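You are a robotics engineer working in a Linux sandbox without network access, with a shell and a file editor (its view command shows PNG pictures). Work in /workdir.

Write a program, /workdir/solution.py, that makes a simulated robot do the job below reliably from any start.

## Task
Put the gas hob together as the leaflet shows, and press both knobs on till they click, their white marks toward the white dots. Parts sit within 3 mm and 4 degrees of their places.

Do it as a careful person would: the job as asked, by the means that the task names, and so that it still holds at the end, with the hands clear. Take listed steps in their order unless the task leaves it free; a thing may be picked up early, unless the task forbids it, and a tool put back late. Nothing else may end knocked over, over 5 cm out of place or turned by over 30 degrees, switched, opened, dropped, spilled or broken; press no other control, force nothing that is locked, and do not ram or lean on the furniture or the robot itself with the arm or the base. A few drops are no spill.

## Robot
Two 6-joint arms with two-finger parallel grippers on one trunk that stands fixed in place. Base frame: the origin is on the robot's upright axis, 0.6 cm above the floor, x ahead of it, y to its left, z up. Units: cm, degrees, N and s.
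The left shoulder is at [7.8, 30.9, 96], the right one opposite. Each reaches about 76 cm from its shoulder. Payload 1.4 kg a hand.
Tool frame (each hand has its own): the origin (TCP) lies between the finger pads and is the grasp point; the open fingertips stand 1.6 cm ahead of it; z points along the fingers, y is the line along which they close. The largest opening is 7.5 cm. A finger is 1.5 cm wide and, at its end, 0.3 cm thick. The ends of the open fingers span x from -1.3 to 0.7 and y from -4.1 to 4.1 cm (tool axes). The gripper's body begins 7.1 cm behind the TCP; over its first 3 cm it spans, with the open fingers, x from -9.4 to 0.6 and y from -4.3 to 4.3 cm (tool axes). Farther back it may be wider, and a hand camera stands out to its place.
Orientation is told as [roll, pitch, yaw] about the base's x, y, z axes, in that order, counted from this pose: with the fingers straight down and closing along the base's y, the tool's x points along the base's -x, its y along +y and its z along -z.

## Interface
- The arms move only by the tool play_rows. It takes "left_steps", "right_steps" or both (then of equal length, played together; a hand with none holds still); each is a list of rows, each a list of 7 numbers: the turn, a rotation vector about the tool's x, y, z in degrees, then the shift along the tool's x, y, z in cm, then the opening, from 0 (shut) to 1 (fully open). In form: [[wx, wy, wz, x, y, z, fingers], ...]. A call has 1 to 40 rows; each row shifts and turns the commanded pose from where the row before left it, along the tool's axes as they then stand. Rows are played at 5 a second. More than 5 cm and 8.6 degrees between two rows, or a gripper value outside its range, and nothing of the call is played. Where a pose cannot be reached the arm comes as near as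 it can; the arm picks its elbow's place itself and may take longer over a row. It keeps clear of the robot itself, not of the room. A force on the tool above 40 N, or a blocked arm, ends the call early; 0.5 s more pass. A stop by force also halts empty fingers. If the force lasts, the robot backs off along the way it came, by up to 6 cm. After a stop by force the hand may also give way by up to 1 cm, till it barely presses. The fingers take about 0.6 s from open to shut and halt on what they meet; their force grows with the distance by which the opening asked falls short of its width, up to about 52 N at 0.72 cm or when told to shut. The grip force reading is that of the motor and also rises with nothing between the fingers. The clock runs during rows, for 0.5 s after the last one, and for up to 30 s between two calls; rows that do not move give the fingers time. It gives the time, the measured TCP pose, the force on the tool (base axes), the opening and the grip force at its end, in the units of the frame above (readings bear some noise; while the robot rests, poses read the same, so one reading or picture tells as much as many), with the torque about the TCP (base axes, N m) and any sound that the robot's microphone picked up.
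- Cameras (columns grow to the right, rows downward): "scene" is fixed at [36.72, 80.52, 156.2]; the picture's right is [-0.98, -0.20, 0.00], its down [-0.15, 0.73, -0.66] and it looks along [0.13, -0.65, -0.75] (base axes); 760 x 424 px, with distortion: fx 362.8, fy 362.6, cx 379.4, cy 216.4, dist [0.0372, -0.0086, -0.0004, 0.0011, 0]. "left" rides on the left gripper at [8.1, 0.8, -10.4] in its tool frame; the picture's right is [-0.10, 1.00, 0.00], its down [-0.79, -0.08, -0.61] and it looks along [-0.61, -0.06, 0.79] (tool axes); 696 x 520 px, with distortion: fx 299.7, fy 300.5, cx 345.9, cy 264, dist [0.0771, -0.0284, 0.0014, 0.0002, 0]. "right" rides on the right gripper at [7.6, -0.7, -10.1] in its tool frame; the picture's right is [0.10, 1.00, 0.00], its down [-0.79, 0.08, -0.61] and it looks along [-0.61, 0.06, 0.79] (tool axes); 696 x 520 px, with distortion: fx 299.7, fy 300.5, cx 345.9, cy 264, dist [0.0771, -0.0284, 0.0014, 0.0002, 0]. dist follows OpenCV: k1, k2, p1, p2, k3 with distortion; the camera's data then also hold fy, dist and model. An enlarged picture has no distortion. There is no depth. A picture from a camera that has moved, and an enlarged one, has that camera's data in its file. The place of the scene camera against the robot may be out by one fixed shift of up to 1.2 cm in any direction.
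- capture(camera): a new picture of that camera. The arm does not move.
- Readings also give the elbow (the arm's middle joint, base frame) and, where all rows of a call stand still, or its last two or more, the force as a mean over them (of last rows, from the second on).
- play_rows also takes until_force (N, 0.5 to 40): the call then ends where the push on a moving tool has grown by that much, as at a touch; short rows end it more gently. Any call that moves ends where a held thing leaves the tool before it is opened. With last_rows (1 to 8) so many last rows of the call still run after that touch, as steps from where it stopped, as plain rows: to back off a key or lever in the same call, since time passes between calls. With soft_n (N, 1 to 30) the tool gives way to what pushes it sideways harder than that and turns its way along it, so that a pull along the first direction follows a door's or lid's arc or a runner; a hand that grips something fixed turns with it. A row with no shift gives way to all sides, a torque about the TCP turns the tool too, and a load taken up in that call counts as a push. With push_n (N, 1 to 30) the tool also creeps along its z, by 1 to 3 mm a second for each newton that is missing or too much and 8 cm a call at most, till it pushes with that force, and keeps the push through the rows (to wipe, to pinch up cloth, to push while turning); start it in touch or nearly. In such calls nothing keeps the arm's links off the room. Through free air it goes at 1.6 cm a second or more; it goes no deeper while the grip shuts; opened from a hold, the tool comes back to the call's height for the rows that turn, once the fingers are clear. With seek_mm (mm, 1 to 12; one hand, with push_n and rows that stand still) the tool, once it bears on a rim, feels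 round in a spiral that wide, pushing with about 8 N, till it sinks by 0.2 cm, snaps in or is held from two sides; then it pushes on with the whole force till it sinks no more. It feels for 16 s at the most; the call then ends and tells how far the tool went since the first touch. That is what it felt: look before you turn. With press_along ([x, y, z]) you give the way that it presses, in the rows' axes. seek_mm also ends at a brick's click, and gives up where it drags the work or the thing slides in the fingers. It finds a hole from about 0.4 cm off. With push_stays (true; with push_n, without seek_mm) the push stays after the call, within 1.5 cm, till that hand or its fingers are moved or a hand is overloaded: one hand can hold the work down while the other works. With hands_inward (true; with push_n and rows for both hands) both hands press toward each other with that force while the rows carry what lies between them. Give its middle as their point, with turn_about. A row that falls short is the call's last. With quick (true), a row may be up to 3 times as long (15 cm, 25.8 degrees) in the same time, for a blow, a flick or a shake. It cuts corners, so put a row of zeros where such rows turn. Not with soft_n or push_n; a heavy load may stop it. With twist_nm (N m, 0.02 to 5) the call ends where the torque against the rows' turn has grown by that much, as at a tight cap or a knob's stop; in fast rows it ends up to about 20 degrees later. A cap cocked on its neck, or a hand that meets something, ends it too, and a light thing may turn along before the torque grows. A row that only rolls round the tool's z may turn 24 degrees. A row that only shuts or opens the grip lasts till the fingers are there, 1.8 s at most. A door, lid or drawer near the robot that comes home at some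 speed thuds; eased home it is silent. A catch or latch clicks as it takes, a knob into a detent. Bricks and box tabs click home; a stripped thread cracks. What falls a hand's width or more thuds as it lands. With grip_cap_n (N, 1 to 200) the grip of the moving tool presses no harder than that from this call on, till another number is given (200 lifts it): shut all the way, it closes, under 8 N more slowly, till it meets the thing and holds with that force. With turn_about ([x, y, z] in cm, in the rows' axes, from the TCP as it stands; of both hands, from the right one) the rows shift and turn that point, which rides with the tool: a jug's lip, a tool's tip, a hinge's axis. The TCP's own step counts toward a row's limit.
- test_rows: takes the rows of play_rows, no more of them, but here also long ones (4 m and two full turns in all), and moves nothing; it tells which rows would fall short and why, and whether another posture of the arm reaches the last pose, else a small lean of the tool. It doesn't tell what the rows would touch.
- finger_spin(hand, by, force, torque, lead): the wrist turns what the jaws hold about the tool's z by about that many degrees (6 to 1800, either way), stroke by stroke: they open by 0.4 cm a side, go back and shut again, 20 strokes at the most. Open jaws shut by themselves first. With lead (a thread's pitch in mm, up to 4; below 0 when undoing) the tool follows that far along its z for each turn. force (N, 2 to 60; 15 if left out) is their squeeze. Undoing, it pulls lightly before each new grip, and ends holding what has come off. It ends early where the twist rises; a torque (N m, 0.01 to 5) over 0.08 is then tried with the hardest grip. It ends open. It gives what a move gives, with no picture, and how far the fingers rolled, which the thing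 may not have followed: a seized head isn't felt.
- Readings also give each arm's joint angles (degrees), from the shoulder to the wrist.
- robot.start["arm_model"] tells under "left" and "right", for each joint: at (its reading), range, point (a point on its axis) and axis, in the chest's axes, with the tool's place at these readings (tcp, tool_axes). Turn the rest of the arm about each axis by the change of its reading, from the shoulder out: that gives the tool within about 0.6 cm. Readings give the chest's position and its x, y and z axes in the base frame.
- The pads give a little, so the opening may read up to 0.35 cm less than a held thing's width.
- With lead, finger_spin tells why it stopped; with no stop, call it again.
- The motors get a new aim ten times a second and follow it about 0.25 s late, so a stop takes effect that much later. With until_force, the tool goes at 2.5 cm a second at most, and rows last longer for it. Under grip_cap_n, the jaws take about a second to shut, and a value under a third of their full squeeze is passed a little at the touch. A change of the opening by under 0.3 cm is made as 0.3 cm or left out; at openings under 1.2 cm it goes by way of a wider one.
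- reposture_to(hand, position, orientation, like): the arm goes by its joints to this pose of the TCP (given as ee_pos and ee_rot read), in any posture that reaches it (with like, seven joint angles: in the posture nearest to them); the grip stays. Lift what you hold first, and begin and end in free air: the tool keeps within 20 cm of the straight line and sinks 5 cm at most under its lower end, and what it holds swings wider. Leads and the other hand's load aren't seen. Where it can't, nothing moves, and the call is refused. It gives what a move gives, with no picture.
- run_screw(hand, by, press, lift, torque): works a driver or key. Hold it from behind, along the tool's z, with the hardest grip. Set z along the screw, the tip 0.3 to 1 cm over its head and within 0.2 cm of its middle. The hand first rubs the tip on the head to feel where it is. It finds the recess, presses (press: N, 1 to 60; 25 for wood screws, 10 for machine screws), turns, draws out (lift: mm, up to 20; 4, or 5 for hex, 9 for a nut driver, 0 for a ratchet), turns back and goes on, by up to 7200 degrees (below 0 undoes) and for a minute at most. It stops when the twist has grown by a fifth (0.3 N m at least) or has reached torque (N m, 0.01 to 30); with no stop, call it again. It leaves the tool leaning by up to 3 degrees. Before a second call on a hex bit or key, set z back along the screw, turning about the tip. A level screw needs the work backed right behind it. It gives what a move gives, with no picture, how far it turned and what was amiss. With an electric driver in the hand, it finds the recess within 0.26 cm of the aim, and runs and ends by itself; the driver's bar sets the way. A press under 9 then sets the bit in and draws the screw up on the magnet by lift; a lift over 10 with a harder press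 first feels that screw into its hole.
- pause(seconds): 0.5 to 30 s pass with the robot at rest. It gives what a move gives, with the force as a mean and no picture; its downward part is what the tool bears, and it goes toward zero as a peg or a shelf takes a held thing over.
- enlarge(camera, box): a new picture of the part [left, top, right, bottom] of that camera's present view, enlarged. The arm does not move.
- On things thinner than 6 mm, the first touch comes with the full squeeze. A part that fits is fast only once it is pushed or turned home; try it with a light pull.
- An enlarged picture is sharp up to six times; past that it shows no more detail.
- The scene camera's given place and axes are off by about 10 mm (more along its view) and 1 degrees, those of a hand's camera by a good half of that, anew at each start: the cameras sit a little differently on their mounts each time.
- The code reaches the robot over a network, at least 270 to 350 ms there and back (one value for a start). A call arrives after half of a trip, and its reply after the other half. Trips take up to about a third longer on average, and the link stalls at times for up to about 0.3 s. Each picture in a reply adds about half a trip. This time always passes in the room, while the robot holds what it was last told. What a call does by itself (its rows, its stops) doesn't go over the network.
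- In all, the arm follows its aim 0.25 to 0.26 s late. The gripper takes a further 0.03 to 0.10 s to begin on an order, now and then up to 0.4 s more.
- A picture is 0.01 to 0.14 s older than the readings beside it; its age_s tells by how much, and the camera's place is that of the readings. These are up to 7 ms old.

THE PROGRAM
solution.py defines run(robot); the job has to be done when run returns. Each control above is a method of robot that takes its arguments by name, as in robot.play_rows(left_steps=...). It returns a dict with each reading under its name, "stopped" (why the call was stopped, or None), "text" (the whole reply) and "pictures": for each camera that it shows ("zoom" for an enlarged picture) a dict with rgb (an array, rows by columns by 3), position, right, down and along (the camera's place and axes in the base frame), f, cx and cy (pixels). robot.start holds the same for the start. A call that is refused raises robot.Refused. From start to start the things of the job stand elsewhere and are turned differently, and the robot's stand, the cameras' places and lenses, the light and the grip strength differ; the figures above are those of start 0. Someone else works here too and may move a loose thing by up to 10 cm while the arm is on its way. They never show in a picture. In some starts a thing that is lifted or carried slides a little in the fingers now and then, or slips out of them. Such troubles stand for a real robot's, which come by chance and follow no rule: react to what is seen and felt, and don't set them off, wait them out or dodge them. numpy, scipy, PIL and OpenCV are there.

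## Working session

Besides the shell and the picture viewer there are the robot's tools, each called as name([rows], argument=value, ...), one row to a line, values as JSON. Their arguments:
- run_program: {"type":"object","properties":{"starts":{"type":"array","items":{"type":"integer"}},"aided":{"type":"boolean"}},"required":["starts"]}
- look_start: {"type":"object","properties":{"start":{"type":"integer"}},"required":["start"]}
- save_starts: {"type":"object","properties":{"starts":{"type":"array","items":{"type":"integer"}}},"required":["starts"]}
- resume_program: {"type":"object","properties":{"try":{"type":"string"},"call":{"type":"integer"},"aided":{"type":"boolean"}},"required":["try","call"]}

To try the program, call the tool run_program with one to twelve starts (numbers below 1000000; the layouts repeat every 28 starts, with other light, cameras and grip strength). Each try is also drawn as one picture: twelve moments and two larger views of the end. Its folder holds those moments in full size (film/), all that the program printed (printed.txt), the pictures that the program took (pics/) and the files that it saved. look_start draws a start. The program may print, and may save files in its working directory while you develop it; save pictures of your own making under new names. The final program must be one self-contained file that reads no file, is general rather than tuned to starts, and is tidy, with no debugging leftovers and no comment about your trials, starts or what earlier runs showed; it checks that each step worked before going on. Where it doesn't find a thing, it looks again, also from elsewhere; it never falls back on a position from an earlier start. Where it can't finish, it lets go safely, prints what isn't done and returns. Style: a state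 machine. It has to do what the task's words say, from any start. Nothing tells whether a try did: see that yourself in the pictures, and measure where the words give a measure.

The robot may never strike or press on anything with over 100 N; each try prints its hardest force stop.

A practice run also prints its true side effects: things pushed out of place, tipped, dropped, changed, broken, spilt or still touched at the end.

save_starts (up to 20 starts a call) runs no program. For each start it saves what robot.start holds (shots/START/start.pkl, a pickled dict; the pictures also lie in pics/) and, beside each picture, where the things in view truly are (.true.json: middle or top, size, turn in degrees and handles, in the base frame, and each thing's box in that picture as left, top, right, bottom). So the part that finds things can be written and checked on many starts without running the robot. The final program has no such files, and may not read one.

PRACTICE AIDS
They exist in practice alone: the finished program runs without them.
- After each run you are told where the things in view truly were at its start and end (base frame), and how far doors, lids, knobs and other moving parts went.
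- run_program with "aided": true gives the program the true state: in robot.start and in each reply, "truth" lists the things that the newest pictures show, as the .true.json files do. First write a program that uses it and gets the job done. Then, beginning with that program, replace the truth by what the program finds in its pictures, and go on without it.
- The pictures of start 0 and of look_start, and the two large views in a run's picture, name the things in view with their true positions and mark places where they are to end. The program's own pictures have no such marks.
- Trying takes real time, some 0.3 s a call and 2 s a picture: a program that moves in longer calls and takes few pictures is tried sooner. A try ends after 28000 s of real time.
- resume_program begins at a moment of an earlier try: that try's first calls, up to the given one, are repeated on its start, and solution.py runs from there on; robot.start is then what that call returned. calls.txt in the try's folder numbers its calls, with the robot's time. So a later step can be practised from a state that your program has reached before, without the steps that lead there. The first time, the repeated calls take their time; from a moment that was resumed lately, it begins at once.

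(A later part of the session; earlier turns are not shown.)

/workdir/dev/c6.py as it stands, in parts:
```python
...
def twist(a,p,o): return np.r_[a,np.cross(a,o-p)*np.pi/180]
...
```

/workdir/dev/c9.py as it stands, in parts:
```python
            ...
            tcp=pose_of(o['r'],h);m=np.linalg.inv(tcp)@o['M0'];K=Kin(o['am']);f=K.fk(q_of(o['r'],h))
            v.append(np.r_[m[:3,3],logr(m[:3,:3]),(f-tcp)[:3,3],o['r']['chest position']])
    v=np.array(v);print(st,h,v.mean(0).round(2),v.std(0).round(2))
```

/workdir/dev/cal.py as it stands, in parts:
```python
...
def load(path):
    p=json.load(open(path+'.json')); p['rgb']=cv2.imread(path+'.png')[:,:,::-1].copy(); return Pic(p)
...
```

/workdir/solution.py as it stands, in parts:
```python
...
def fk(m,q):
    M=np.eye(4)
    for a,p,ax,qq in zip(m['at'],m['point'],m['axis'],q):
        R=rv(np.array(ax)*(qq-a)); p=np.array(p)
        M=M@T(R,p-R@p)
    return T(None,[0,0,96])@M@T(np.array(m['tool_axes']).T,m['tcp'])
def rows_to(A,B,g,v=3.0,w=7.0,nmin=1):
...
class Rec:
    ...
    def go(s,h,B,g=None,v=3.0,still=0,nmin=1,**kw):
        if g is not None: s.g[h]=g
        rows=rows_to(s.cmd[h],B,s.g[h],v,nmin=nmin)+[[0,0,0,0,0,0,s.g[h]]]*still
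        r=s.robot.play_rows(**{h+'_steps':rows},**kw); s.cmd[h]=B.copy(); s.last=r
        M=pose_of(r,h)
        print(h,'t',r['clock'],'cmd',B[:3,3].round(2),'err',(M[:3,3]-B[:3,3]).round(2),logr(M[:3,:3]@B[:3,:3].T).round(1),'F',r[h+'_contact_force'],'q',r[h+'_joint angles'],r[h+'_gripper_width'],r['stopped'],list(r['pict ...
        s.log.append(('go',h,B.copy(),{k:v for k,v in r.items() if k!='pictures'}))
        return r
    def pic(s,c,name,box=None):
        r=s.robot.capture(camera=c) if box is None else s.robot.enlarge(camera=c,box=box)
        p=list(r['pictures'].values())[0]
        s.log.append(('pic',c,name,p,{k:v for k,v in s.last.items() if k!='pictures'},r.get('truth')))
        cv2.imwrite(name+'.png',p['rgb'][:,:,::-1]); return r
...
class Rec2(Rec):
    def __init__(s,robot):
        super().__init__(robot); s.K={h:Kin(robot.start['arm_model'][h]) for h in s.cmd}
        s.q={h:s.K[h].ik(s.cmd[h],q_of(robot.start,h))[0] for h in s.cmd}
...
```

View /workdir/view/a.png

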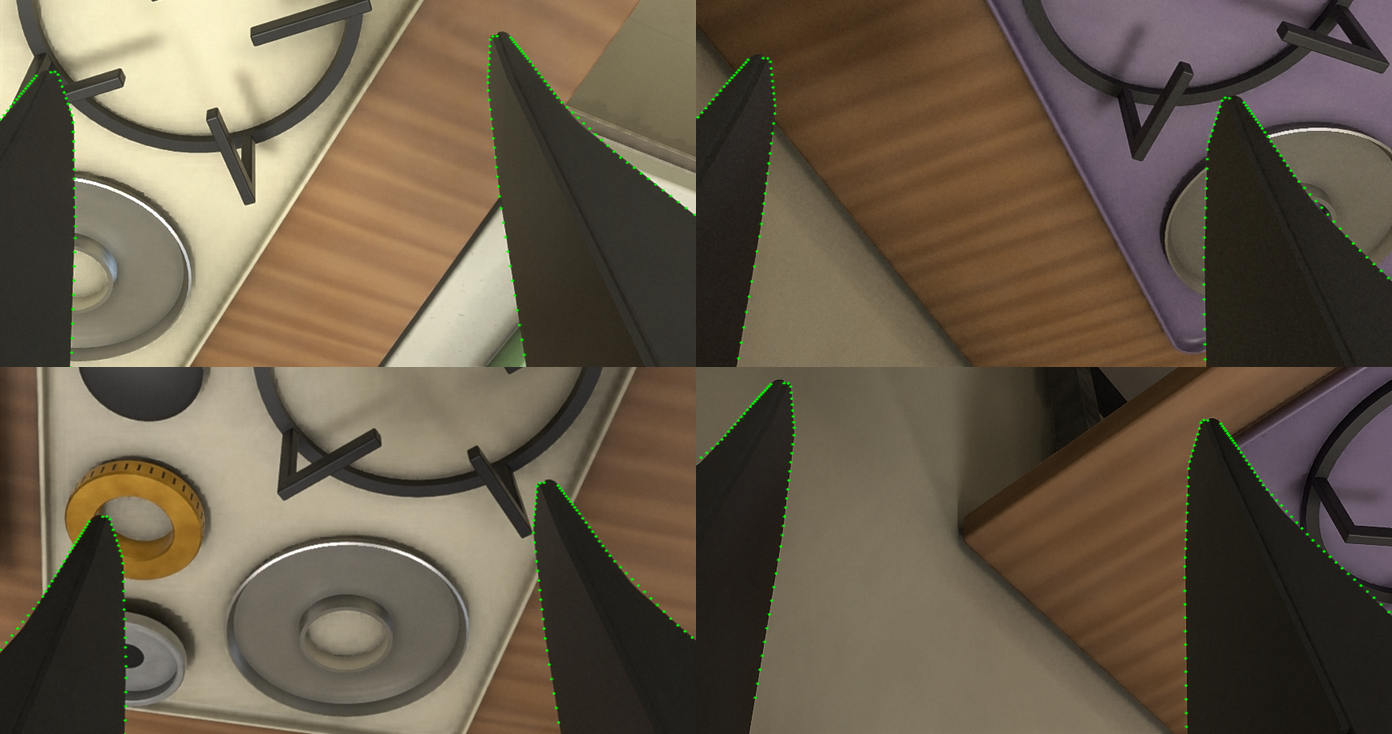

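```bash
cd /workdir; mkdir -p src; cat > src/1_base.py <<'E'
"""Assemble a two-burner gas hob with a two-armed robot.

Everything is located by fitting edge models to the hand cameras' pictures.
The hob doubles as the calibration target that tells where each hand truly is.
Lengths are in cm, angles in degrees, forces in N; poses are 4x4 matrices.
"""
import itertools
from dataclasses import dataclass, field

import cv2
import numpy as np
from scipy.spatial.transform import Rotation

UP = np.array([0.0, 0.0, 1.0])


# ---------------------------------------------------------------- geometry

def turn(vector):
    """Rotation matrix (or a stack of them) for a rotation vector."""
    return Rotation.from_rotvec(np.asarray(vector, float), degrees=True).as_matrix()


def turn_vector(matrix):
    return Rotation.from_matrix(matrix).as_rotvec(degrees=True)


def pose(position=(0, 0, 0), rotation=None):
    position = np.asarray(position, float)
    rotation = np.eye(3) if rotation is None else rotation
    result = np.zeros(np.broadcast_shapes(position.shape[:-1], rotation.shape[:-2]) + (4, 4))
    result[..., :3, :3], result[..., :3, 3], result[..., 3, 3] = rotation, position, 1
    return result


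def level(position, yaw=0.0):
    return pose(position, turn(yaw * UP))


def inverse(frame):
    return np.linalg.inv(frame)


def apply(frame, points):
    return np.asarray(points, float) @ frame[:3, :3].T + frame[:3, 3]


def raised(frame, height):
    return pose(height * UP) @ frame


def twisted(frame, twist, pivot):
    """The frame turned about the pivot by twist[:3] and shifted by twist[3:]."""
    rotation = turn(twist[:3])
    return pose(pivot + twist[3:] - rotation @ pivot, rotation) @ frame


def twist_between(start, end, pivot):
    step = end @ inverse(start)
    return np.r_[turn_vector(step[:3, :3]), apply(step, pivot) - pivot]


def yaw_of(frame):
    return np.degrees(np.arctan2(frame[1, 0] - frame[0, 1], frame[0, 0] + frame[1, 1]))


def tilt_of(frame):
    return np.degrees(np.arccos(np.clip(frame[2, 2], -1, 1)))


def wrapped(angle, period=360.0):
    return (angle + period / 2) % period - period / 2


def unit(vectors):
    return vectors / (np.linalg.norm(vectors, axis=-1, keepdims=True) + 1e-12)


def attitude(yaw, lean=0.0, roll=0.0):
    """Tool axes: fingers down, then rolled, leant ahead about the closing line, and yawed."""
    angles = np.stack(np.broadcast_arrays(roll, np.negative(lean), yaw), -1)
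    return Rotation.from_euler("xyz", angles, degrees=True).as_matrix() @ np.diag([-1.0, 1.0, -1.0])


def spread(tilt, yaw, across, height):
    """Covariance of a twist, from its standard deviations."""
    return np.diag(np.square([tilt, tilt, yaw, across, across, height]) + 1e-10)


class Tube:
    """An upright hollow cylinder; a negative inner radius makes it solid."""

    def __init__(self, inner, outer, bottom, top, middle=(0, 0)):
        self.inner, self.outer, self.bottom, self.top = inner, outer, bottom, top
        self.middle = np.array(middle, float)

    def distance(self, points):
        radius = np.linalg.norm(points[..., :2] - self.middle, axis=-1)
        beside = np.maximum(self.inner - radius, radius - self.outer)
        above = np.maximum(self.bottom - points[..., 2], points[..., 2] - self.top)
        return np.hypot(np.maximum(beside, 0), np.maximum(above, 0)) + np.minimum(np.maximum(beside, above), 0)

    def hides(self, points, eye, grow):
        ray = eye - points
        ends = (np.array([[self.bottom - grow], [self.top + grow]]) - points[:, 2]) / (ray[:, 2] + 1e-9)
        first, last = np.clip(np.sort(ends, axis=0), 0, 1)
        flat, way = points[:, :2] - self.middle, ray[:, :2]
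        closest = np.clip(-(flat * way).sum(1) / ((way * way).sum(1) + 1e-9), first, last)
        radii = [np.linalg.norm(flat + t[:, None] * way, axis=1) for t in (first, last, closest)]
        return (last > first) & (radii[2] < self.outer + grow) & (np.maximum(*radii[:2]) > self.inner - grow)


class Block:
    """A box between two corners, given in a frame of its own."""

    def __init__(self, low, high, frame=None):
        self.low, self.high = np.array(low, float), np.array(high, float)
        self.frame = np.eye(4) if frame is None else frame
        self.into = inverse(self.frame)

    def distance(self, points):
        local = apply(self.into, points)
        outside = np.maximum(self.low - local, local - self.high)
        return np.linalg.norm(np.maximum(outside, 0), axis=-1) + np.minimum(outside.max(-1), 0)

    def hides(self, points, eye, grow):
        local = apply(self.into, points)
        ray = apply(self.into, eye) - local + 1e-9
        ends = np.sort([(self.low - grow - local) / ray, (self.high + grow - local) / ray], axis=0)
        return np.maximum(ends[0].max(1), 0) < np.minimum(ends[1].min(1), 1)


def circle(radius, height, middle=(0, 0)):
    """Edge samples: rows of a point and the step to the next one."""
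    count = int(np.clip(radius * 60, 24, 240))
    angle = np.arange(count) * 2 * np.pi / count
    cos, sin, step = np.cos(angle), np.sin(angle), 2 * np.pi * radius / count
    return np.c_[middle[0] + radius * cos, middle[1] + radius * sin, np.full(count, height),
                 -step * sin, step * cos, np.zeros(count)]


def lines(corners, closed=False, step=0.1):
    """Edge samples along a chain of straight lines."""
    corners = np.array(corners, float)
    samples = []
    for start, end in zip(corners, np.roll(corners, -1, 0) if closed else corners[1:]):
        count = max(1, int(np.linalg.norm(end - start) / step))
        stride = (end - start) / count
        samples.append(np.c_[start + np.outer(np.arange(count) + 0.5, stride), np.tile(stride, (count, 1))])
    return np.vstack(samples)


def rectangle(x_from, x_to, half_width, height, step=0.1):
    return lines([(x_from, -half_width, height), (x_to, -half_width, height),
                  (x_to, half_width, height), (x_from, half_width, height)], True, step)


E
cat > src/3_vision.py <<'E'
# ---------------------------------------------------------------- pictures

@dataclass
class Fit:
    pose: np.ndarray
    score: float
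    covariance: np.ndarray
    samples: int


class Picture:
    """An undistorted picture with its camera's pose and its edges, sorted by direction."""

    DIRECTIONS = 12

    def __init__(self, shot):
        self.focal = np.array([shot["f"], shot.get("fy", shot["f"])], float)
        self.centre = np.array([shot["cx"], shot["cy"]], float)
        axes = np.column_stack([shot["right"], shot["down"], shot["along"]])
        self.camera = pose(shot["position"], Rotation.from_matrix(axes).as_matrix())
        self.rgb = np.ascontiguousarray(shot["rgb"], np.uint8)
        self.size = np.array(self.rgb.shape[1::-1])
        self.usable = np.ones(self.rgb.shape[:2], np.uint8)
        if shot.get("dist") is not None:
            self._undistort(np.array(shot["dist"], float))
        self.usable = cv2.erode(self.usable, np.ones((9, 9)), borderValue=0)
        self._find_edges()

    def _undistort(self, distortion):
        matrix = np.array([[self.focal[0], 0, self.centre[0]], [0, self.focal[1], self.centre[1]], [0, 0, 1]])
        maps = cv2.initUndistortRectifyMap(matrix, distortion, None, matrix, self.size.tolist(), cv2.CV_32F)
        self.rgb = cv2.remap(self.rgb, *maps, cv2.INTER_CUBIC, borderMode=cv2.BORDER_REPLICATE)
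        self.usable = cv2.remap(self.usable, *maps, cv2.INTER_NEAREST)

    def _find_edges(self):
        smooth = cv2.GaussianBlur(20 * np.sqrt(self.rgb.astype(np.float32) + 20), (0, 0), 1.1)
        dx, dy = cv2.Sobel(smooth, -1, 1, 0) / 8, cv2.Sobel(smooth, -1, 0, 1) / 8
        xx, xy, yy = (dx * dx).sum(2), (dx * dy).sum(2), (dy * dy).sum(2)
        angle = 0.5 * np.arctan2(2 * xy, xx - yy)
        slope = np.sqrt((xx + yy + np.hypot(xx - yy, 2 * xy)) / 2)
        row, column = np.indices(slope.shape, np.float32)
        cos, sin = np.cos(angle), np.sin(angle)
        ahead = cv2.remap(slope, column + cos, row + sin, cv2.INTER_CUBIC)
        behind = cv2.remap(slope, column - cos, row - sin, cv2.INTER_CUBIC)
        grain = max(np.percentile(slope[self.usable > 0], 30), 0.2)
        crest = (slope >= ahead) & (slope > behind) & (slope > 2.6 * grain) & (self.usable > 0)
        shift = 0.5 * (behind - ahead)[crest] / ((behind - 2 * slope + ahead)[crest] - 1e-9)
        self.normals = np.c_[cos[crest], sin[crest]]
        self.edges = np.c_[column[crest], row[crest]] + shift[:, None] * self.normals
        self.weights = np.minimum(slope[crest] / (6 * grain), 1)
        numbers = np.cumsum(crest).reshape(crest.shape) - 1
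        self.nearest = np.zeros((self.DIRECTIONS,) + crest.shape, np.int32)
        for index in range(self.DIRECTIONS):
            chosen = crest & (np.abs(np.sin(angle - index * np.pi / self.DIRECTIONS)) < 0.29)
            if chosen.any():
                _, labels = cv2.distanceTransformWithLabels((~chosen).astype(np.uint8), cv2.DIST_L2, 3,
                                                            labelType=cv2.DIST_LABEL_PIXEL)
                self.nearest[index] = numbers[chosen][labels - 1]

    def project(self, points):
        local = apply(inverse(self.camera), points)
        return local[..., :2] / np.maximum(local[..., 2:], 1e-3) * self.focal + self.centre

    def on_plane(self, pixels, height):
        """Where the pixels' rays meet a level plane; far away for rays that miss it."""
        rays = np.c_[(pixels - self.centre) / self.focal, np.ones(len(pixels))] @ self.camera[:3, :3].T
        return self.camera[:3, 3] + rays * ((height - self.camera[2, 3]) / np.minimum(rays[:, 2:], -1e-3))

    def index(self, pixels):
        whole = np.clip(np.rint(pixels), 0, self.size - 1).astype(int)
        return whole[..., 1], whole[..., 0]

    def blank(self, corners):
        """Leave out what lies behind a convex body."""
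        outline = cv2.convexHull(np.clip(self.project(corners), -9000, 9000).astype(np.int32))
        cv2.fillConvexPoly(self.usable, outline, 0)
        cv2.polylines(self.usable, [outline], True, 0, int(self.focal[0] / 100) + 3)

    def shows(self, points, bodies):
        """Which points are in view; bodies are (shape, pose, margin) that may hide them."""
        seen = self.usable[self.index(self.project(points))] > 0
        for shape, frame, margin in bodies:
            into = inverse(frame)
            local, eye = apply(into, points), apply(into, self.camera[:3, 3])
            for solid in shape.solids:
                seen[seen] = ~solid.hides(local[seen], eye, margin)
        return seen

    def outline(self, shape, frame, others, limit=450):
        """The shape's visible edge samples, evenly spaced in the picture."""
        points = apply(frame, shape.edges[:, :3])
        bodies = [(shape, frame, -0.04)] + [(thing.shape, thing.pose, 0.1) for thing in others]
        edges = shape.edges[self.shows(points, bodies)]
        ends = self.project(apply(frame, [edges[:, :3], edges[:, :3] + edges[:, 3:]]))
        run = np.cumsum(np.r_[0, np.linalg.norm(ends[1] - ends[0], axis=1)])
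        return edges[np.diff(run // max(3.0, run[-1] / limit)) > 0]

    def fit(self, shape, guess, doubt, others=(), pivot=None, starts=60):
        """Fit a shape's edges near a guessed pose; doubt is the covariance of its twist about the pivot."""
        pivot = guess[:3, 3] if pivot is None else pivot
        root = np.linalg.cholesky(doubt)
        random = np.random.default_rng(0)
        best, scatter, result = np.zeros(6), np.eye(6), Fit(guess, 0.0, doubt, 0)
        for reach in (12, 4, 3):
            edges = self.outline(shape, result.pose, others)
            if len(edges) < 12 or len(self.edges) < 12:
                return Fit(guess, 0.0, doubt, 0)
            trials = best + random.normal(size=(starts, 6)) @ scatter.T * np.linspace(0, 1.8, starts)[:, None]
            best, score, left = self._descend(edges, guess, pivot, root, trials, reach)
            result = Fit(twisted(guess, root @ best, pivot), score, root @ left @ root.T, len(edges))
            scatter = np.linalg.cholesky(inverse(inverse(left) / 300 + np.eye(6)))
            starts = min(starts, 40)
        return result

    def _descend(self, edges, guess, pivot, root, trials, reach):
        """Pull many trial twists onto the nearest picture edges and return the best."""
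        axes = self.camera[:3, :3]
        arms, ways = apply(guess, edges[:, :3]) - pivot, edges[:, 3:] @ guess[:3, :3].T
        for width in np.r_[np.geomspace(reach, 1.0, 8), 1.0, 1.0]:
            twists = trials @ root.T
            rotations = turn(twists[:, :3]).transpose(0, 2, 1)
            lever = arms @ rotations
            local = (lever + (pivot + twists[:, 3:] - self.camera[:3, 3])[:, None]) @ axes
            way = ways @ (rotations @ axes)
            depth = np.maximum(local[..., 2:], 1.0)
            flat = local[..., :2] / depth
            along = unit(way[..., :2] - flat * way[..., 2:])
            normal = along[..., ::-1] * [-1, 1]
            direction = np.rint(np.arctan2(normal[..., 1], normal[..., 0]) * self.DIRECTIONS / np.pi).astype(int)
            pixels = flat * self.focal + self.centre
            found = self.nearest[(direction % self.DIRECTIONS,) + self.index(pixels)]
            gap = self.edges[found] - pixels
            miss = (gap * normal).sum(2)
            slide = np.maximum(np.abs((gap * along).sum(2)) - 1, 0)
            closeness = 1 / (1 + (miss ** 2 + slide ** 2) / width ** 2)
            support = self.weights[found] * closeness
            pull = normal * self.focal
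            pull = np.concatenate([pull, -(pull * flat).sum(2, keepdims=True)], 2) / depth @ axes.T
            jacobian = np.concatenate([np.radians(np.cross(lever, pull)), pull], 2) @ root
            weighted = jacobian * (0.3 * support * closeness / width ** 2)[..., None]
            stiffness = weighted.transpose(0, 2, 1) @ jacobian + np.eye(6)
            order = np.argsort((trials ** 2).sum(1) - support.sum(1))
            order = order[:max(8, len(order) // 2)] if width < 2.2 else order
            step = np.linalg.solve(stiffness, ((weighted * miss[..., None]).sum(1) - trials)[..., None])
            trials = (trials + step[..., 0])[order]
        return trials[0], support[order[0]].mean(), inverse(stiffness[order[0]])


E
cat > src/4_arm.py <<'E'
# ---------------------------------------------------------------- arms

class Trouble(Exception):
    """A step did not work out."""


FULL_OPENING = 7.5
FINGERTIP = np.array([0.05, 0.0, 1.6])


def finger_outline(opening):
    """The fingers' silhouette, as the hand's own camera sees it, in the tool frame."""
    front = [(0.62, 0.29, 1.4), (0.63, 0.43, 0.6), (0.65, 0.62, -0.6), (0.67, 1.04, -2.0), (0.7, 2.1, -4.6)]
    back = [(0.55, 0.15, 1.57), (0.55, 0, 1.57), (-0.45, 0, 1.59), (-1.93, 0.03, 0.17), (-4.06, 0.2, -1.96)]
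    chains = [(np.array(chain) + [0, opening / 2, 0]) * [1, side, 1] for chain in (front, back) for side in (1, -1)]
    return Shape([lines(chain, step=0.05) for chain in chains], [])


def gripper_pieces(opening):
    """Corner points of the convex pieces of the gripper, in the tool frame."""
    sections = [(1.6, -0.45, 0.25), (-0.6, -2.7, 0.62), (-4.7, -7.4, 2.15), (-6.6, -9.0, 2.9)]
    pieces = [np.array(list(itertools.product((-9.4, 0.3), (-4.5, 4.5), (-6.0, -9.5))))]
    for side, upper in itertools.product((1, -1), range(1, len(sections))):
        pieces.append(np.array([(x, side * (opening / 2 + y), z) for z, back, thick in sections[upper - 1:upper + 1]
                                for x in (back, 0.68) for y in (0, thick)]))
    return pieces


class Arm:
    """One arm: its kinematics with their errors, its camera, and motion that allows for joint friction."""

    JOINTS = [0, 1, 3, 4, 5, 6]
    LIMIT_MARGIN = np.array([[8, -8], [8, -8], [26, -8], [6, -6], [8, -8], [6, -6]])
    STIFFNESS = np.array([80.0, 80.0, 80.0, 10.0, 10.0, 10.0])  # N m per radian
    FRICTION = np.array([0.65, 1.35, 0.8, 0.6, 0.75, 0.75])  # degrees of command that move nothing
    PULSE_GAIN = np.array([0.8, 0.8, 0.7, 0.6, 0.58, 0.67])
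    PULSE_SCATTER = np.array([0.09, 0.14, 0.22, 0.13, 0.07, 0.08])
    # Joint zeros, sag of three joints, twist of the arm's foot, twist of the tool.
    ERROR_SPREAD = np.r_[0.7, 1, 1, 3, 3, 2, 0.6, 0.6, 1, 0.4, 0.4, 0.1, 1, 1, 1, 0.4, 0.4, 0.4, 0.1, 0.1, 0.1]

    def __init__(self, robot, side):
        self.robot, self.side = robot, side
        start, model = robot.start, robot.start["arm_model"][side]
        chest = pose(start["chest position"], Rotation.from_matrix(np.array(start["chest axes"]).T).as_matrix())
        self.zero = np.array(model["at"])[self.JOINTS]
        self.limits = np.array(model["range"])[self.JOINTS] + self.LIMIT_MARGIN
        self.pivots = apply(chest, np.array(model["point"])[self.JOINTS])
        self.axes = unit(np.array(model["axis"])[self.JOINTS]) @ chest[:3, :3].T
        self.flange = chest @ pose(model["tcp"], Rotation.from_matrix(np.array(model["tool_axes"]).T).as_matrix())
        self.errors = np.zeros(len(self.ERROR_SPREAD))
        self.play = np.eye(4)
        self.load = 0.0
        self.grip = 1.0
        self.joints = self.zero
        self._read(start)
        self.command = self.joints.copy()
        self.breakaway = np.array([self.FRICTION, self.FRICTION])
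        self.mount = inverse(self.chain(self.joints)[0]) @ Picture(start["pictures"][side]).camera

    # kinematics

    def chain(self, joints):
        """The tool's pose by the motors' readings, and each joint's pivot and axis."""
        angles = np.asarray(joints, float) - self.zero
        rotations = turn((angles[..., None] * self.axes).reshape(-1, 3)).reshape(angles.shape + (3, 3))
        links = pose(self.pivots - (rotations @ self.pivots[..., None])[..., 0], rotations)
        for index in range(1, 6):
            links[..., index, :, :] = links[..., index - 1, :, :] @ links[..., index, :, :]
        pivots = (links[..., :3, :3] @ self.pivots[..., None])[..., 0] + links[..., :3, 3]
        return links[..., 5, :, :] @ self.flange, pivots, (links[..., :3, :3] @ self.axes[..., None])[..., 0]

    def true_chain(self, joints, errors=None):
        errors = self.errors if errors is None else errors
        slopes = np.sin(np.radians(np.cumsum(joints[..., 1:4], -1) - [0, 14, 0]))
        bent = joints + errors[:6]
        bent[..., 1:4] += slopes @ np.array([[1, 0, 0], [0.7, 1, 0], [0.2, 0.3, 1]]) * errors[6:9]
        tool, pivots, axes = self.chain(bent)
        foot = twisted(np.eye(4), errors[9:15], self.pivots[0])
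        return foot @ tool @ twisted(np.eye(4), errors[15:], FINGERTIP), apply(foot, pivots), axes

    @property
    def tool(self):
        """Where the tool truly is."""
        return self.true_chain(self.joints)[0] @ self.play

    @staticmethod
    def jacobian(pivots, axes, point):
        """The twist about a point for one degree of each joint, as columns."""
        return np.concatenate([axes, np.radians(np.cross(axes, point[..., None, :] - pivots))], -1).swapaxes(-1, -2)

    def bearing(self, point):
        away = np.asarray(point)[..., :2] - self.pivots[0, :2]
        return np.degrees(np.arctan2(away[..., 1], away[..., 0]))

    def solve(self, goals, seed=None):
        """Joint angles for true tool poses, and by how much each falls short; position comes first."""
        goals = goals @ inverse(self.play)
        if seed is None:
            heading = self.bearing(goals[..., :3, 3])
            yaw = np.degrees(np.arctan2(-goals[..., 0, 1], goals[..., 1, 1]))
            seed = np.zeros(goals.shape[:-2] + (6,)) + [0, 35, 85, 45, 90, 0]
            seed[..., 0] = heading * np.sign(self.axes[0, 2])
            seed[..., 5] = -wrapped(yaw - heading) * np.sign(self.axes[5] @ self.flange[:3, 2])
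        joints = np.clip(seed, *self.limits.T)
        weights = np.array([0.1, 0.1, 0.1, 1, 1, 1])
        for _ in range(14):
            tool, pivots, axes = self.true_chain(joints)
            rotation = goals[..., :3, :3] @ tool[..., :3, :3].swapaxes(-1, -2)
            miss = np.concatenate([turn_vector(rotation), goals[..., :3, 3] - tool[..., :3, 3]], -1) * weights
            columns = (self.jacobian(pivots, axes, tool[..., :3, 3]) * weights[:, None]).swapaxes(-1, -2)
            for _ in range(2):
                step = np.linalg.solve(columns @ columns.swapaxes(-1, -2) + 1e-4 * np.eye(6), columns @ miss[..., None])
                step = step[..., 0]
                stuck = np.where(step > 0, joints >= self.limits[:, 1], joints <= self.limits[:, 0])
                columns = columns * ~stuck[..., None]
            joints = np.clip(joints + step / np.maximum(np.abs(step).max(-1, keepdims=True) / 25, 1), *self.limits.T)
        return joints, np.linalg.norm(miss, axis=-1)

    def offset_for(self, joints, force):
        """How far the command has to lead the joints for the tool to exert a force."""
        tool, pivots, axes = self.chain(joints)
        torque = np.cross(axes, tool[..., None, :3, 3] - pivots) @ force / 100
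        return np.degrees(torque / self.STIFFNESS)

    # talking to the robot

    def _read(self, reply):
        """Take the joint angles from a reply, sharpened by its finer reading of the tool's pose."""
        joints = np.array(reply[f"{self.side}_joint angles"], float)[self.JOINTS]
        roll, pitch, yaw = reply[f"{self.side}_ee_rot"]
        read = pose(reply[f"{self.side}_ee_pos"], attitude(yaw, -pitch, roll))
        tool, pivots, axes = self.chain(joints)
        weights = np.array([1, 1, 1, 4, 4, 4])
        jacobian = self.jacobian(pivots, axes, tool[:3, 3]) * weights[:, None]
        miss = twist_between(tool, read, tool[:3, 3]) * weights
        self.joints = joints + np.linalg.solve(jacobian.T @ jacobian + np.eye(6), jacobian.T @ miss)
        self.opening = float(reply[f"{self.side}_gripper_width"])
        self.force = np.array(reply[f"{self.side}_contact_force"], float)
        self.reply = reply

    def _rows(self, commands):
        rows, now = [], self.chain(self.command)[0]
        for goal in self.chain(np.array(commands))[0]:
            rotation, shift = turn_vector(now[:3, :3].T @ goal[:3, :3]), goal[:3, 3] - now[:3, 3]
            count = int(max(np.linalg.norm(rotation) / 8.4, np.linalg.norm(shift) / 4.8)) + 1
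            for index in range(count):
                axes = now[:3, :3] @ turn(rotation * index / count)
                rows.append(np.r_[rotation / count, shift @ axes / count, self.grip].tolist())
            now = goal
        return rows

    def send(self, commands):
        """Play commanded joint angles, one set a row."""
        rows = self._rows(commands)
        for first in range(0, len(rows), 40):
            self._read(self.robot.play_rows(**{f"{self.side}_steps": rows[first:first + 40]}))
            if self.reply["stopped"]:
                reason = self.reply["stopped"]
                self.regain_command()
                raise Trouble(f"the {self.side} arm stopped: {reason}")
        self.command = np.array(commands[-1])

    def regain_command(self):
        """After an early stop the commanded pose is unknown: set it to where the arm stands."""
        self.command = self.joints.copy()
        try:
            self._read(self.robot.reposture_to(hand=self.side, position=self.reply[f"{self.side}_ee_pos"],
                                               orientation=self.reply[f"{self.side}_ee_rot"],
                                               like=self.reply[f"{self.side}_joint angles"]))
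        except self.robot.Refused:
            pass

    def look(self, around=None):
        """A picture from the hand's camera; enlarged to the given points if there are any."""
        if around is None:
            shot = self.robot.capture(camera=self.side)["pictures"][self.side]
        else:
            shot = self.robot.enlarge(camera=self.side, box=self._box(around))["pictures"]["zoom"]
        picture = Picture(shot)
        picture.camera = self.tool @ self.mount
        return picture

    def view(self, around=None):
        """As look, with the gripper blanked out."""
        picture = self.look(around)
        for piece in gripper_pieces(self.opening):
            picture.blank(apply(self.tool, piece))
        return picture

    def _box(self, points):
        lens = self.robot.start["pictures"][self.side]
        size = np.array(np.shape(lens["rgb"])[1::-1])
        local = apply(inverse(self.tool @ self.mount), points)
        pixels = np.clip(local[:, :2] / np.maximum(local[:, 2:], 1) * lens["f"] + [lens["cx"], lens["cy"]], 0, size)
        half = size * np.clip(((np.ptp(pixels, axis=0) + 40) / size).max(), 0.33, 0.9) / 2
        middle = np.clip((pixels.min(0) + pixels.max(0)) / 2, half, size - half)
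        return [int(value) for value in np.r_[middle - half, middle + half]]

    # motion

    def held_up(self, joints):
        return joints + self.offset_for(joints, self.load * UP)

    def set_opening(self, opening):
        self.grip = float(np.clip(opening / FULL_OPENING, 0, 1))
        self.send([self.command] * 3)

    def route(self, goals, start=None):
        """Closely spaced joint angles that take the tool along straight lines through the goals."""
        path = [self.joints if start is None else start]
        for goal in goals:
            ends = np.array([path[-1], self.solve(goal)[0]])
            places = self.true_chain(ends)[0][:, :3, 3]
            count = int(max(np.linalg.norm(places[1] - places[0]), np.abs(ends[1] - ends[0]).max() / 3)) + 2
            between = np.linspace(*ends, count)[1:]
            tools = self.true_chain(between)[0]
            tools[:, :3, 3] = np.linspace(*places, count)[1:]
            path.extend(self.solve(tools @ self.play, between)[0])
        return np.array(path)

    def follow(self, path, speed=14.0):
        """Glide along a path, the command leading each joint by its friction, and come to rest."""
        places = self.chain(path)[0][:, :3, 3]
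        strides = np.maximum(np.linalg.norm(np.diff(places, axis=0), axis=1), np.abs(np.diff(path, axis=0)).max(1) / 2)
        run = np.r_[0, np.cumsum(strides + 1e-6)]
        share = (1 - np.cos(np.linspace(0, np.pi, int(run[-1] / speed * 6) + 4))) / 2
        rows = np.column_stack([np.interp(share * run[-1], run, angles) for angles in path.T])
        lead, commands = np.zeros(6), []
        for step, row in zip(np.diff(rows, axis=0), self.held_up(rows[1:])):
            lead = np.clip(lead + 4 * step, -self.FRICTION, self.FRICTION)
            commands.append(row + lead)
        self.send(commands + [commands[-1], commands[-1], commands[-1] - lead])

    def move(self, *goals, speed=14.0):
        self.follow(self.route(goals), speed)

    def nudge(self, goal, point, tolerance, tries=8):
        """Step the joints with short pulses till a point of the tool is at its goal.

        The tolerance is (tilt, yaw, across, height); returns the miss in tolerances.
        """
        scale = 1 / np.sqrt(np.diag(spread(*tolerance)))
        for attempt in range(tries + 1):
            pivot = apply(self.tool, point)
            miss = twist_between(self.tool, goal, pivot) * scale
            worst = max(np.hypot(*miss[:2]), abs(miss[2]), np.hypot(*miss[3:5]), abs(miss[5]))
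            if worst <= 1 or attempt == tries:
                return worst
            jacobian = self.jacobian(*self.true_chain(self.joints)[1:], pivot) * scale[:, None]
            self._pulse(self._fewest_joints(jacobian, miss))

    def _fewest_joints(self, jacobian, miss):
        """The joint steps that promise the smallest miss, given that every pulse scatters."""
        chosen = np.array(list(itertools.product((0.0, 1.0), repeat=6)))[1:]
        rows = jacobian.T * chosen[..., None]
        effect = (jacobian ** 2).sum(0)
        steps = np.linalg.solve(rows @ rows.swapaxes(1, 2) + np.diag(0.01 * effect + 1e-6), rows @ miss[:, None])[..., 0]
        steps = np.clip(steps, *(self.limits + [-1.5, 1.5] - self.joints[:, None]).T) * chosen
        cost = ((miss - steps @ jacobian.T) ** 2).sum(1) + (chosen * self.PULSE_SCATTER ** 2 + 0.01 * steps ** 2) @ effect
        best = steps[cost.argmin()]
        return best / max(1.0, np.abs(best).max() / 2.5)

    def _pulse(self, steps):
        before, sense = self.joints, np.sign(steps)
        slot = ((steps > 0).astype(int), np.arange(6))
        rest = self.held_up(before)
        kick = rest + sense * self.breakaway[slot] + steps / self.PULSE_GAIN
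        kick = np.clip(kick, *(self.limits + [-3.5, 3.5]).T)
        middle = rest + steps + (self.breakaway[1] - self.breakaway[0]) / 2
        self.send([kick, kick, np.clip(middle, *(self.limits + [-3.5, 3.5]).T)])
        lacking = sense * (before + steps - self.joints) / self.PULSE_GAIN
        self.breakaway[slot] = np.clip(self.breakaway[slot] + np.clip(0.6 * lacking, -0.4, 0.4),
                                       self.FRICTION - 0.9, self.FRICTION + 1.2)


E
cat > src/2_shapes.py <<'E'
class Shape:
    """Edges to recognise a thing by, and the solids that it fills."""

    def __init__(self, edges, solids):
        self.edges, self.solids = np.vstack(edges), solids


HOB_HEIGHT = 6.2
SEATS = {"left": (3.2, 11.0), "right": (3.2, -11.0)}
STEMS = {"left": (-9.8, 4.5), "right": (-9.8, -4.5)}


def hob_shape():
    """The origin is the middle of the top; x points from the knobs to the burners."""
    edges = [rectangle(-13.4, 13.4, 21.9, -0.02, 0.2)]
    solids = [Block((-13.5, -22, -HOB_HEIGHT), (13.5, 22, 0))]
    for seat, stem in zip(SEATS.values(), STEMS.values()):
        profile = [(2.4, 0), (2.4, 1.4), (2.2, 1.6), (1.71, 1.6), (1.51, 1.4), (0.27, 0.13)]
        edges += [circle(radius, height, seat) for radius, height in profile]
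        edges += [circle(0.18, 1.28, stem), circle(0.3, 0, stem), circle(0.45, 0, (stem[0] + 2.8, stem[1]))]
        solids += [Tube(1.5, 2.4, 0, 1.4, seat), Tube(1.7, 2.2, 0, 1.6, seat), Tube(-1, 0.3, 0, 1.2, stem)]
    return Shape(edges, solids)


E
cat > src/5_world.py <<'E'
# ---------------------------------------------------------------- what is where

@dataclass(eq=False)
class Thing:
    name: str
    shape: Shape
    pose: np.ndarray = None


class Calibration:
    """A Kalman filter over the hob's place and both arms' errors, fed by pictures of the hob."""

    PLAY = spread(0.25, 0.2, 0.1, 0.1)

    def __init__(self, hob, arms):
        self.hob, self.arms = hob, arms
        self.state = np.r_[hob.pose[:3, 3], yaw_of(hob.pose), np.concatenate([arm.errors for arm in arms])]
        self.doubt = np.diag(np.r_[2.0, 2.0, 2.0, 4.0, np.tile(Arm.ERROR_SPREAD, len(arms))] ** 2)

    def _errors(self, state, arm):
        return state[4:].reshape(len(self.arms), -1)[self.arms.index(arm)]

    def _hob_in_tool(self, state, arm):
        return inverse(arm.true_chain(arm.joints, self._errors(state, arm))[0]) @ level(state[:3], state[3])

    def sight(self, arm, picture, others=()):
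        """Fit the hob in a picture just taken; on success correct the arm's and the picture's pose."""
        tool = arm.true_chain(arm.joints)[0]
        pivot = tool[:3, 3]
        jacobian = np.column_stack([
            twist_between(self.hob.pose, tool @ self._hob_in_tool(self.state + 0.01 * step, arm), pivot) / 0.01
            for step in np.eye(len(self.state))])
        expected = jacobian @ self.doubt @ jacobian.T + self.PLAY * (1 + arm.load)
        picture.camera = tool @ arm.mount
        fit = picture.fit(self.hob.shape, self.hob.pose, expected, others, pivot, starts=100)
        if fit.score >= 0.4 and fit.samples >= 60:
            gain = self.doubt @ jacobian.T @ inverse(expected)
            self.state = self.state + gain @ twist_between(self.hob.pose, fit.pose, pivot)
            self.doubt = self.doubt + gain @ (fit.covariance - expected) @ gain.T
            self.hob.pose = level(self.state[:3], self.state[3])
            for each in self.arms:
                each.errors = self._errors(self.state, each)
            arm.play = self._hob_in_tool(self.state, arm) @ inverse(fit.pose) @ tool
        picture.camera = arm.tool @ arm.mount
        return fit.score >= 0.4 and fit.samples >= 60


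def calibrate_mount(arm):
    """Find where the camera sits on the hand from the outline of the open fingers."""
    shape, tool = finger_outline(arm.opening), arm.tool
    tips = apply(tool, FINGERTIP)
    for around, doubt in ((None, spread(0.25, 0.25, 0.5, 0.5)),
                          (apply(tool, [(0, -5, 2.5), (0, 5, -3)]), spread(0.15, 0.15, 0.1, 0.1))):
        fit = arm.look(around).fit(shape, tool, doubt, pivot=tips, starts=300)
        if fit.score < 0.5:
            return False
        arm.mount = inverse(fit.pose) @ tool @ arm.mount
    return True


E
cat > dev/hook.py <<'E'


# ---- development hooks
import pickle, time, sys
np.set_printoptions(precision=2, suppress=True, linewidth=200)
LOG=[]; SHOTS=[]
_pi=Picture.__init__
def _init(s,shot):
    _pi(s,shot); s.no=len(SHOTS); d=dict(shot); d['rgb']=cv2.imencode('.png',np.asarray(shot['rgb']))[1]; SHOTS.append(d)
Picture.__init__=_init
_pf=Picture.fit
def _fit(s,shape,guess,doubt,others=(),pivot=None,starts=60):
    t=time.process_time(); r=_pf(s,shape,guess,doubt,others,pivot,starts)
    pv=guess[:3,3] if pivot is None else pivot
    nm=getattr(shape,'name','?')
    print(f'   fit#{len(LOG)} p{s.no} {nm} {sys._getframe(1).f_code.co_name} sc {r.score:.2f} n {r.samples} d {twist_between(guess,r.pose,pv)} {time.process_time()-t:.1f}s')
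    e=s.outline(shape,r.pose,others)
    LOG.append(dict(no=s.no,name=nm,camera=s.camera.copy(),guess=guess.copy(),doubt=doubt,pivot=pivot,others=[(getattr(o.shape,'name','?'),o.pose.copy()) for o in others],pose=r.pose,score=r.score,usable=cv2.imencode('.png',s.usable)[1],px=s.project(apply(r.pose,e[:,:3])),by=sys._getframe(1).f_code.co_name,starts=starts))
    return r
Picture.fit=_fit
_nu=Arm.nudge; _pu=Arm._pulse; PULSES=[]
def _pulse(s,steps):
    b=s.joints; br=s.breakaway.copy(); _pu(s,steps); PULSES.append((steps,s.joints-b,br,s.load,b))
def _nudge(s,goal,point,tolerance,tries=8):
    n=len(PULSES); a=twist_between(s.tool,goal,apply(s.tool,point)); r=_nu(s,goal,point,tolerance,tries)
    print(f'   nudge {len(PULSES)-n} {a} -> {twist_between(s.tool,goal,apply(s.tool,point))} {r:.1f} F{s.force} t{s.reply["clock"]}')
    return r
Arm.nudge=_nudge; Arm._pulse=_pulse
EXTRA={}
_run=run
def run(robot):
    try: _run(robot)
    finally: pickle.dump(dict(log=LOG,shots=SHOTS,pulses=PULSES,extra=EXTRA),open('log.pkl','wb'))
E
cat > dev/e6.py <<'E'
def run(robot):
    tr=robot.start['truth']
    t=[t for t in tr if t['name']=='gas hob'][0]
    hob=Thing('hob',hob_shape(),level([*t['centre'][:2],t['foot_top_z'][0]+6.2],t['yaw']+90)@pose([-1,0,0])); H0=hob.pose
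    arms=[Arm(robot,s) for s in('left','right')]; cal=Calibration(hob,arms)
    park=lambda a,sg:pose([27,33*sg,100],attitude(0,10))
    for a,sg in zip(arms,(1,-1)): a.move(park(a,sg))
    EXTRA['views']=[]
    for a,sg in zip(arms,(1,-1)):
        for i,(x,y,z,yaw,lean) in enumerate([(-4,8,17,0,0),(0,12,12,50,10),(2,8,10,0,35),(-2,6,12,-50,10),(-9,6,8,0,0)]):
            p=apply(hob.pose,[x,y*sg,z]); a.play=np.eye(4); a.move(pose(p,attitude(a.bearing(p)+yaw*sg,lean)))
            if i==0: print('mount',calibrate_mount(a),a.mount[:3,3])
            print('sight',cal.sight(a,a.view()),twist_between(np.eye(4),a.play,np.zeros(3)))
        rng=np.random.default_rng(0)
        for i in range(5):
            p=apply(hob.pose,np.array([-3,11*sg,6])+rng.uniform(-1.5,1.5,3)); g=pose(p,attitude(a.bearing(p),15))
            a.move(g); a.nudge(g,FINGERTIP,(1,1,.06,.1)); cal.sight(a,a.view()); print('  after',twist_between(a.tool,g,p))
        if sg==1:
            p=apply(hob.pose,[-3,11,1.8]); g=pose(p,attitude(a.bearing(p),15)); a.set_opening(0); a.move(g); q=a.joints.copy()
            for F in (3,6,9,12,16,20,25,12,0):
                try: a.send([q+a.offset_for(q,-F*UP)]*3)
                except Trouble as e: print(e)
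                print('press',F,a.command-a.joints,a.force,a.reply['left_moment'],apply(inverse(hob.pose)@a.tool,FINGERTIP))
                M,P,A=a.chain(a.joints); print('     tq',np.cross(A,M[:3,3]-P)@a.force/100+A@a.reply['left_moment'])
                if F==9: q=a.joints.copy()
            a.move(raised(g,8)); a.set_opening(7.5)
        a.play=np.eye(4); a.move(raised(a.tool,5))
        for t in tr:
            c=apply(hob.pose@inverse(H0),[*t['centre'][:2],t['foot_top_z'][0]])
            if 'hob' in t['name'] or 'tray' in t['name'] or apply(inverse(hob.pose),c)[1]*sg<0: continue
            big=t['size'][0]>10
            for yaw,lean,dist in ((0,0,19),(30*sg,25,19),(-25*sg,28,21)):
                R=attitude(a.bearing(c)+yaw,lean); d=R@unit(np.array([-.4,0,.92])); cam=c+UP-d*(dist+(6 if big else 0))
                g=pose(cam-R@a.mount[:3,3],R); g[2,3]=max(g[2,3],hob.pose[2,3]+4)
                a.move(g); pic=a.view(c+np.array(list(itertools.product((-.5,.5),(-.5,.5),(0,1))))*t['size'])
                EXTRA['views'].append((t['name'],sg,pic.no,pic.camera,c,t['yaw'],cv2.imencode('.png',pic.usable)[1]))
        a.move(park(a,sg))
        for y,lean in ((38,10),(15,30)):
            p=apply(hob.pose,[-5,y*sg,20]);a.move(pose(p,attitude(a.bearing(p),lean)));pic=a.view();EXTRA['views'].append(('wide',sg,pic.no,pic.camera,None,0,cv2.imencode('.png',pic.usable)[1]))
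        a.move(park(a,sg))
    EXTRA['hob']=hob.pose;EXTRA['H0']=H0
E
cat src/[1-5]*.py dev/e6.py dev/hook.py > solution.py; python3 - <<'E'
import solution as S,pickle,numpy as np,time
class R: start=pickle.load(open('shots/1/start.pkl','rb'))
for s in('left','right'):
    a=S.Arm(R,s);t=time.time();print(a.joints,a.solve(a.tool),time.time()-t)
    print(a.solve(S.pose([[45,10,85],[70,30,76],[40,10,85]],S.attitude([60,0,-100],[10,20,0]))))
E
```

```text
[-27.47   5.71  96.92  78.28  90.7  -27.08] (array([-27.47,   5.71,  96.92,  78.28,  90.7 , -27.08]), np.float64(1.4235053195881293e-14)) 0.0027382373809814453
(array([[ 25.24,  41.31,  76.86,  60.99,  99.97,  85.17],
       [ -0.  ,  80.72,  28.  ,  35.57,  90.  ,  -0.01],
       [ 36.17,  35.76,  87.4 ,  56.83,  90.  , -63.83]]), array([0.  , 1.62, 0.  ]))
[14.08 10.38 90.76 78.68 89.32 13.68] (array([14.08, 10.38, 90.76, 78.68, 89.32, 13.68]), np.float64(7.10542769023393e-15)) 0.0025424957275390625
(array([[ 46.06,  68.29,  28.  ,  63.92,  87.63, -13.77],
       [ 42.81,  88.46,  28.  ,  -4.66,  98.45,  41.55],
       [ 41.83,  66.73,  33.02,  82.  ,  80.44, 112.  ]]), array([ 1.04, 14.19,  3.15]))
```

run_program(starts=[19], aided=true)

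```text
start 19: the program ran to its end; ended at 363 s after 179 calls; force stops 0; side effects: none; picture: runs/010_start19/film.png
truly, at the start (base frame, cm): gas hob middle [44.8, 1.5, 77.6], turned -91.0 degrees; drip plate middle [59.2, 44.3, 74.7], turned 89.0 degrees; large burner base middle [62.4, 31.2, 75.4], turned 89.0 degrees; large flame ring middle [52.4, 31.5, 75.0], turned 89.0 degrees; large burner cap middle [42.9, 31.5, 74.9], turned 89.0 degrees; pan support middle [40.2, 44.7, 77.1], turned -91.0 degrees; drip plate middle [55.1, -42.6, 74.7], turned 87.0 degrees; small burner base middle [59.3, -29.8, 75.4], turned 87.0 degrees; small flame ring middle [49.3, -29.3, 75.0], turned 87.0 degrees; small burner cap middle [39.4, -26.4, 74.9], turned 124.0 degrees; pan support middle [36.1, -41.6, 77.1], turned -93.0 degrees; gas knob middle [35.7, 30.0, 75.3], turned -94.0 degrees; gas knob middle [31.3, -28.0, 75.3], turned -58.0 degrees; cream burner tray middle [49.1, 40.3, 74.4], turned -91.0 degrees; purple burner tray middle [45.3, -37.9, 74.4], turned -93.0 degrees
truly, at the end (base frame, cm): gas hob middle [44.8, 1.5, 77.6], turned -91.0 degrees; drip plate middle [59.2, 44.3, 74.7], turned 89.0 degrees; large burner base middle [62.4, 31.2, 75.4], turned 89.0 degrees; large flame ring middle [52.4, 31.5, 75.0], turned 89.0 degrees; large burner cap middle [42.9, 31.5, 74.9], turned 89.0 degrees; pan support middle [40.2, 44.7, 77.1], turned -91.0 degrees; drip plate middle [55.1, -42.6, 74.7], turned 87.0 degrees; small burner base middle [59.3, -29.8, 75.4], turned 87.0 degrees; small flame ring middle [49.3, -29.3, 75.0], turned 87.0 degrees; small burner cap middle [39.4, -26.4, 74.9], turned 124.0 degrees; pan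 support middle [36.1, -41.6, 77.1], turned -93.0 degrees; gas knob middle [35.7, 30.0, 75.3], turned -94.0 degrees; gas knob middle [31.3, -28.0, 75.3], turned -58.0 degrees; purple burner tray middle [45.3, -37.9, 74.4], turned -93.0 degrees; cream burner tray middle [49.1, 40.3, 74.4], turned -91.0 degrees
  3.72  1.71 -0.36  0.07] [ 0.9 -0.2 23. ] [0.01, 0.1, -0.02] [-3.56 11.12 -0.31]
     tq [-0.07 -8.43 -5.45 -0.34  0.05 -0.04]
press 12 [-0.    3.08  1.99  0.84 -0.17  0.04] [ 0.8  0.2 15.3] [-0.02, 0.01, -0.04] [-3.26 11.   -0.05]
     tq [-0.17 -5.72 -3.75 -0.33  0.1  -0.07]
press 0 [-0.09  0.09  0.09  0.01 -0.1   0.  ] [-0.3  0.2  5.1] [0.0, 0.0, 0.02] [-3.19 10.93  0.09]
     tq [-0.04 -1.83 -1.05  0.02  0.03  0.01]
   fit#12 p34 ? calibrate_mount sc 0.92 n 179 d [-0.07 -0.09  0.12  0.19  0.26 -0.25] 0.1s
   fit#13 p35 ? calibrate_mount sc 0.81 n 336 d [-0.04 -0.02  0.18  0.01  0.01 -0.  ] 0.2s
mount True [  8.24  -0.83 -10.64]
   fit#14 p36 ? sight sc 0.81 n 449 d [-0.63 -0.5   1.75  0.17  0.51 -0.11] 0.1s
sight True [-0.01 -0.01  0.01  0.01  0.01  0.01]
   fit#15 p37 ? sight sc 0.82 n 440 d [ 0.02 -0.2  -0.18  0.1  -0.02 -0.1 ] 0.1s
sight True [ 0.    0.04 -0.09  0.02  0.   -0.05]
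   fit#16 p38 ? sight sc 0.84 n 450 d [ 0.08 -0.05 -0.2   0.19  0.03  0.03] 0.1s
sight True [ 0.01 -0.02 -0.1   0.02  0.04 -0.01]
   fit#17 p39 ? sight sc 0.85 n 449 d [ 0.04 -0.02  0.08  0.02  0.09  0.03] 0.1s
sight True [0.01 0.01 0.05 0.04 0.   0.01]
   fit#18 p40 ? sight sc 0.83 n 445 d [ 0.21  0.15  0.31 -0.09 -0.02 -0.01] 0.1s
sight True [ 0.18  0.02  0.22 -0.04 -0.02 -0.02]
   nudge 2 [ 0.28 -0.6  -0.14  0.16 -0.03  0.18] -> [ 0.63 -0.01 -0.31  0.03  0.01 -0.03] 0.6 F[0.9 0.9 0.3] t221.4
   fit#19 p41 ? sight sc 0.84 n 438 d [-0.09 -0.14  0.03 -0.1   0.    0.02] 0.1s
  after [ 0.44 -0.2  -0.5   0.   -0.01 -0.03]
   nudge 4 [-0.05 -0.33  0.25  0.24 -0.05  0.19] -> [-0.05  0.48  0.05 -0.04  0.   -0.06] 0.6 F[-1.  -1.9 -0.9] t229.9
   fit#20 p42 ? sight sc 0.84 n 446 d [-0.06  0.05  0.01 -0.04 -0.02 -0.01] 0.1s
  after [-0.05  0.64  0.04 -0.01 -0.02 -0.08]
   nudge 3 [ 0.13 -0.82  0.06  0.37  0.12  0.36] -> [-0.01  0.31  0.11  0.    0.04  0.06] 0.7 F[0.1 0.  0.8] t236.8
   fit#21 p43 ? sight sc 0.85 n 442 d [-0.01  0.12  0.13 -0.09  0.09 -0.02] 0.1s
  after [ 0.03  0.39  0.23 -0.04  0.13  0.05]
   nudge 8 [ 0.18 -0.63 -0.13  0.44  0.12  0.24] -> [ 0.36  0.77 -0.   -0.02 -0.01  0.12] 1.2 F[1.9 0.5 0.3] t250.7
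   fit#22 p44 ? sight sc 0.82 n 433 d [ 0.04 -0.06  0.08  0.02  0.09 -0.04] 0.1s
  after [ 0.41  0.6  -0.05  0.08 -0.02  0.12]
   nudge 3 [-0.16 -0.05  0.01  0.02 -0.1   0.2 ] -> [0.2  0.09 0.1  0.04 0.04 0.03] 0.9 F[-0.2 -0.7 -0.3] t257.8
   fit#23 p45 ? sight sc 0.86 n 448 d [-0.08  0.06 -0.12  0.03 -0.09  0.01] 0.1s
  after [ 0.09  0.21 -0.08  0.07 -0.13  0.05]
```

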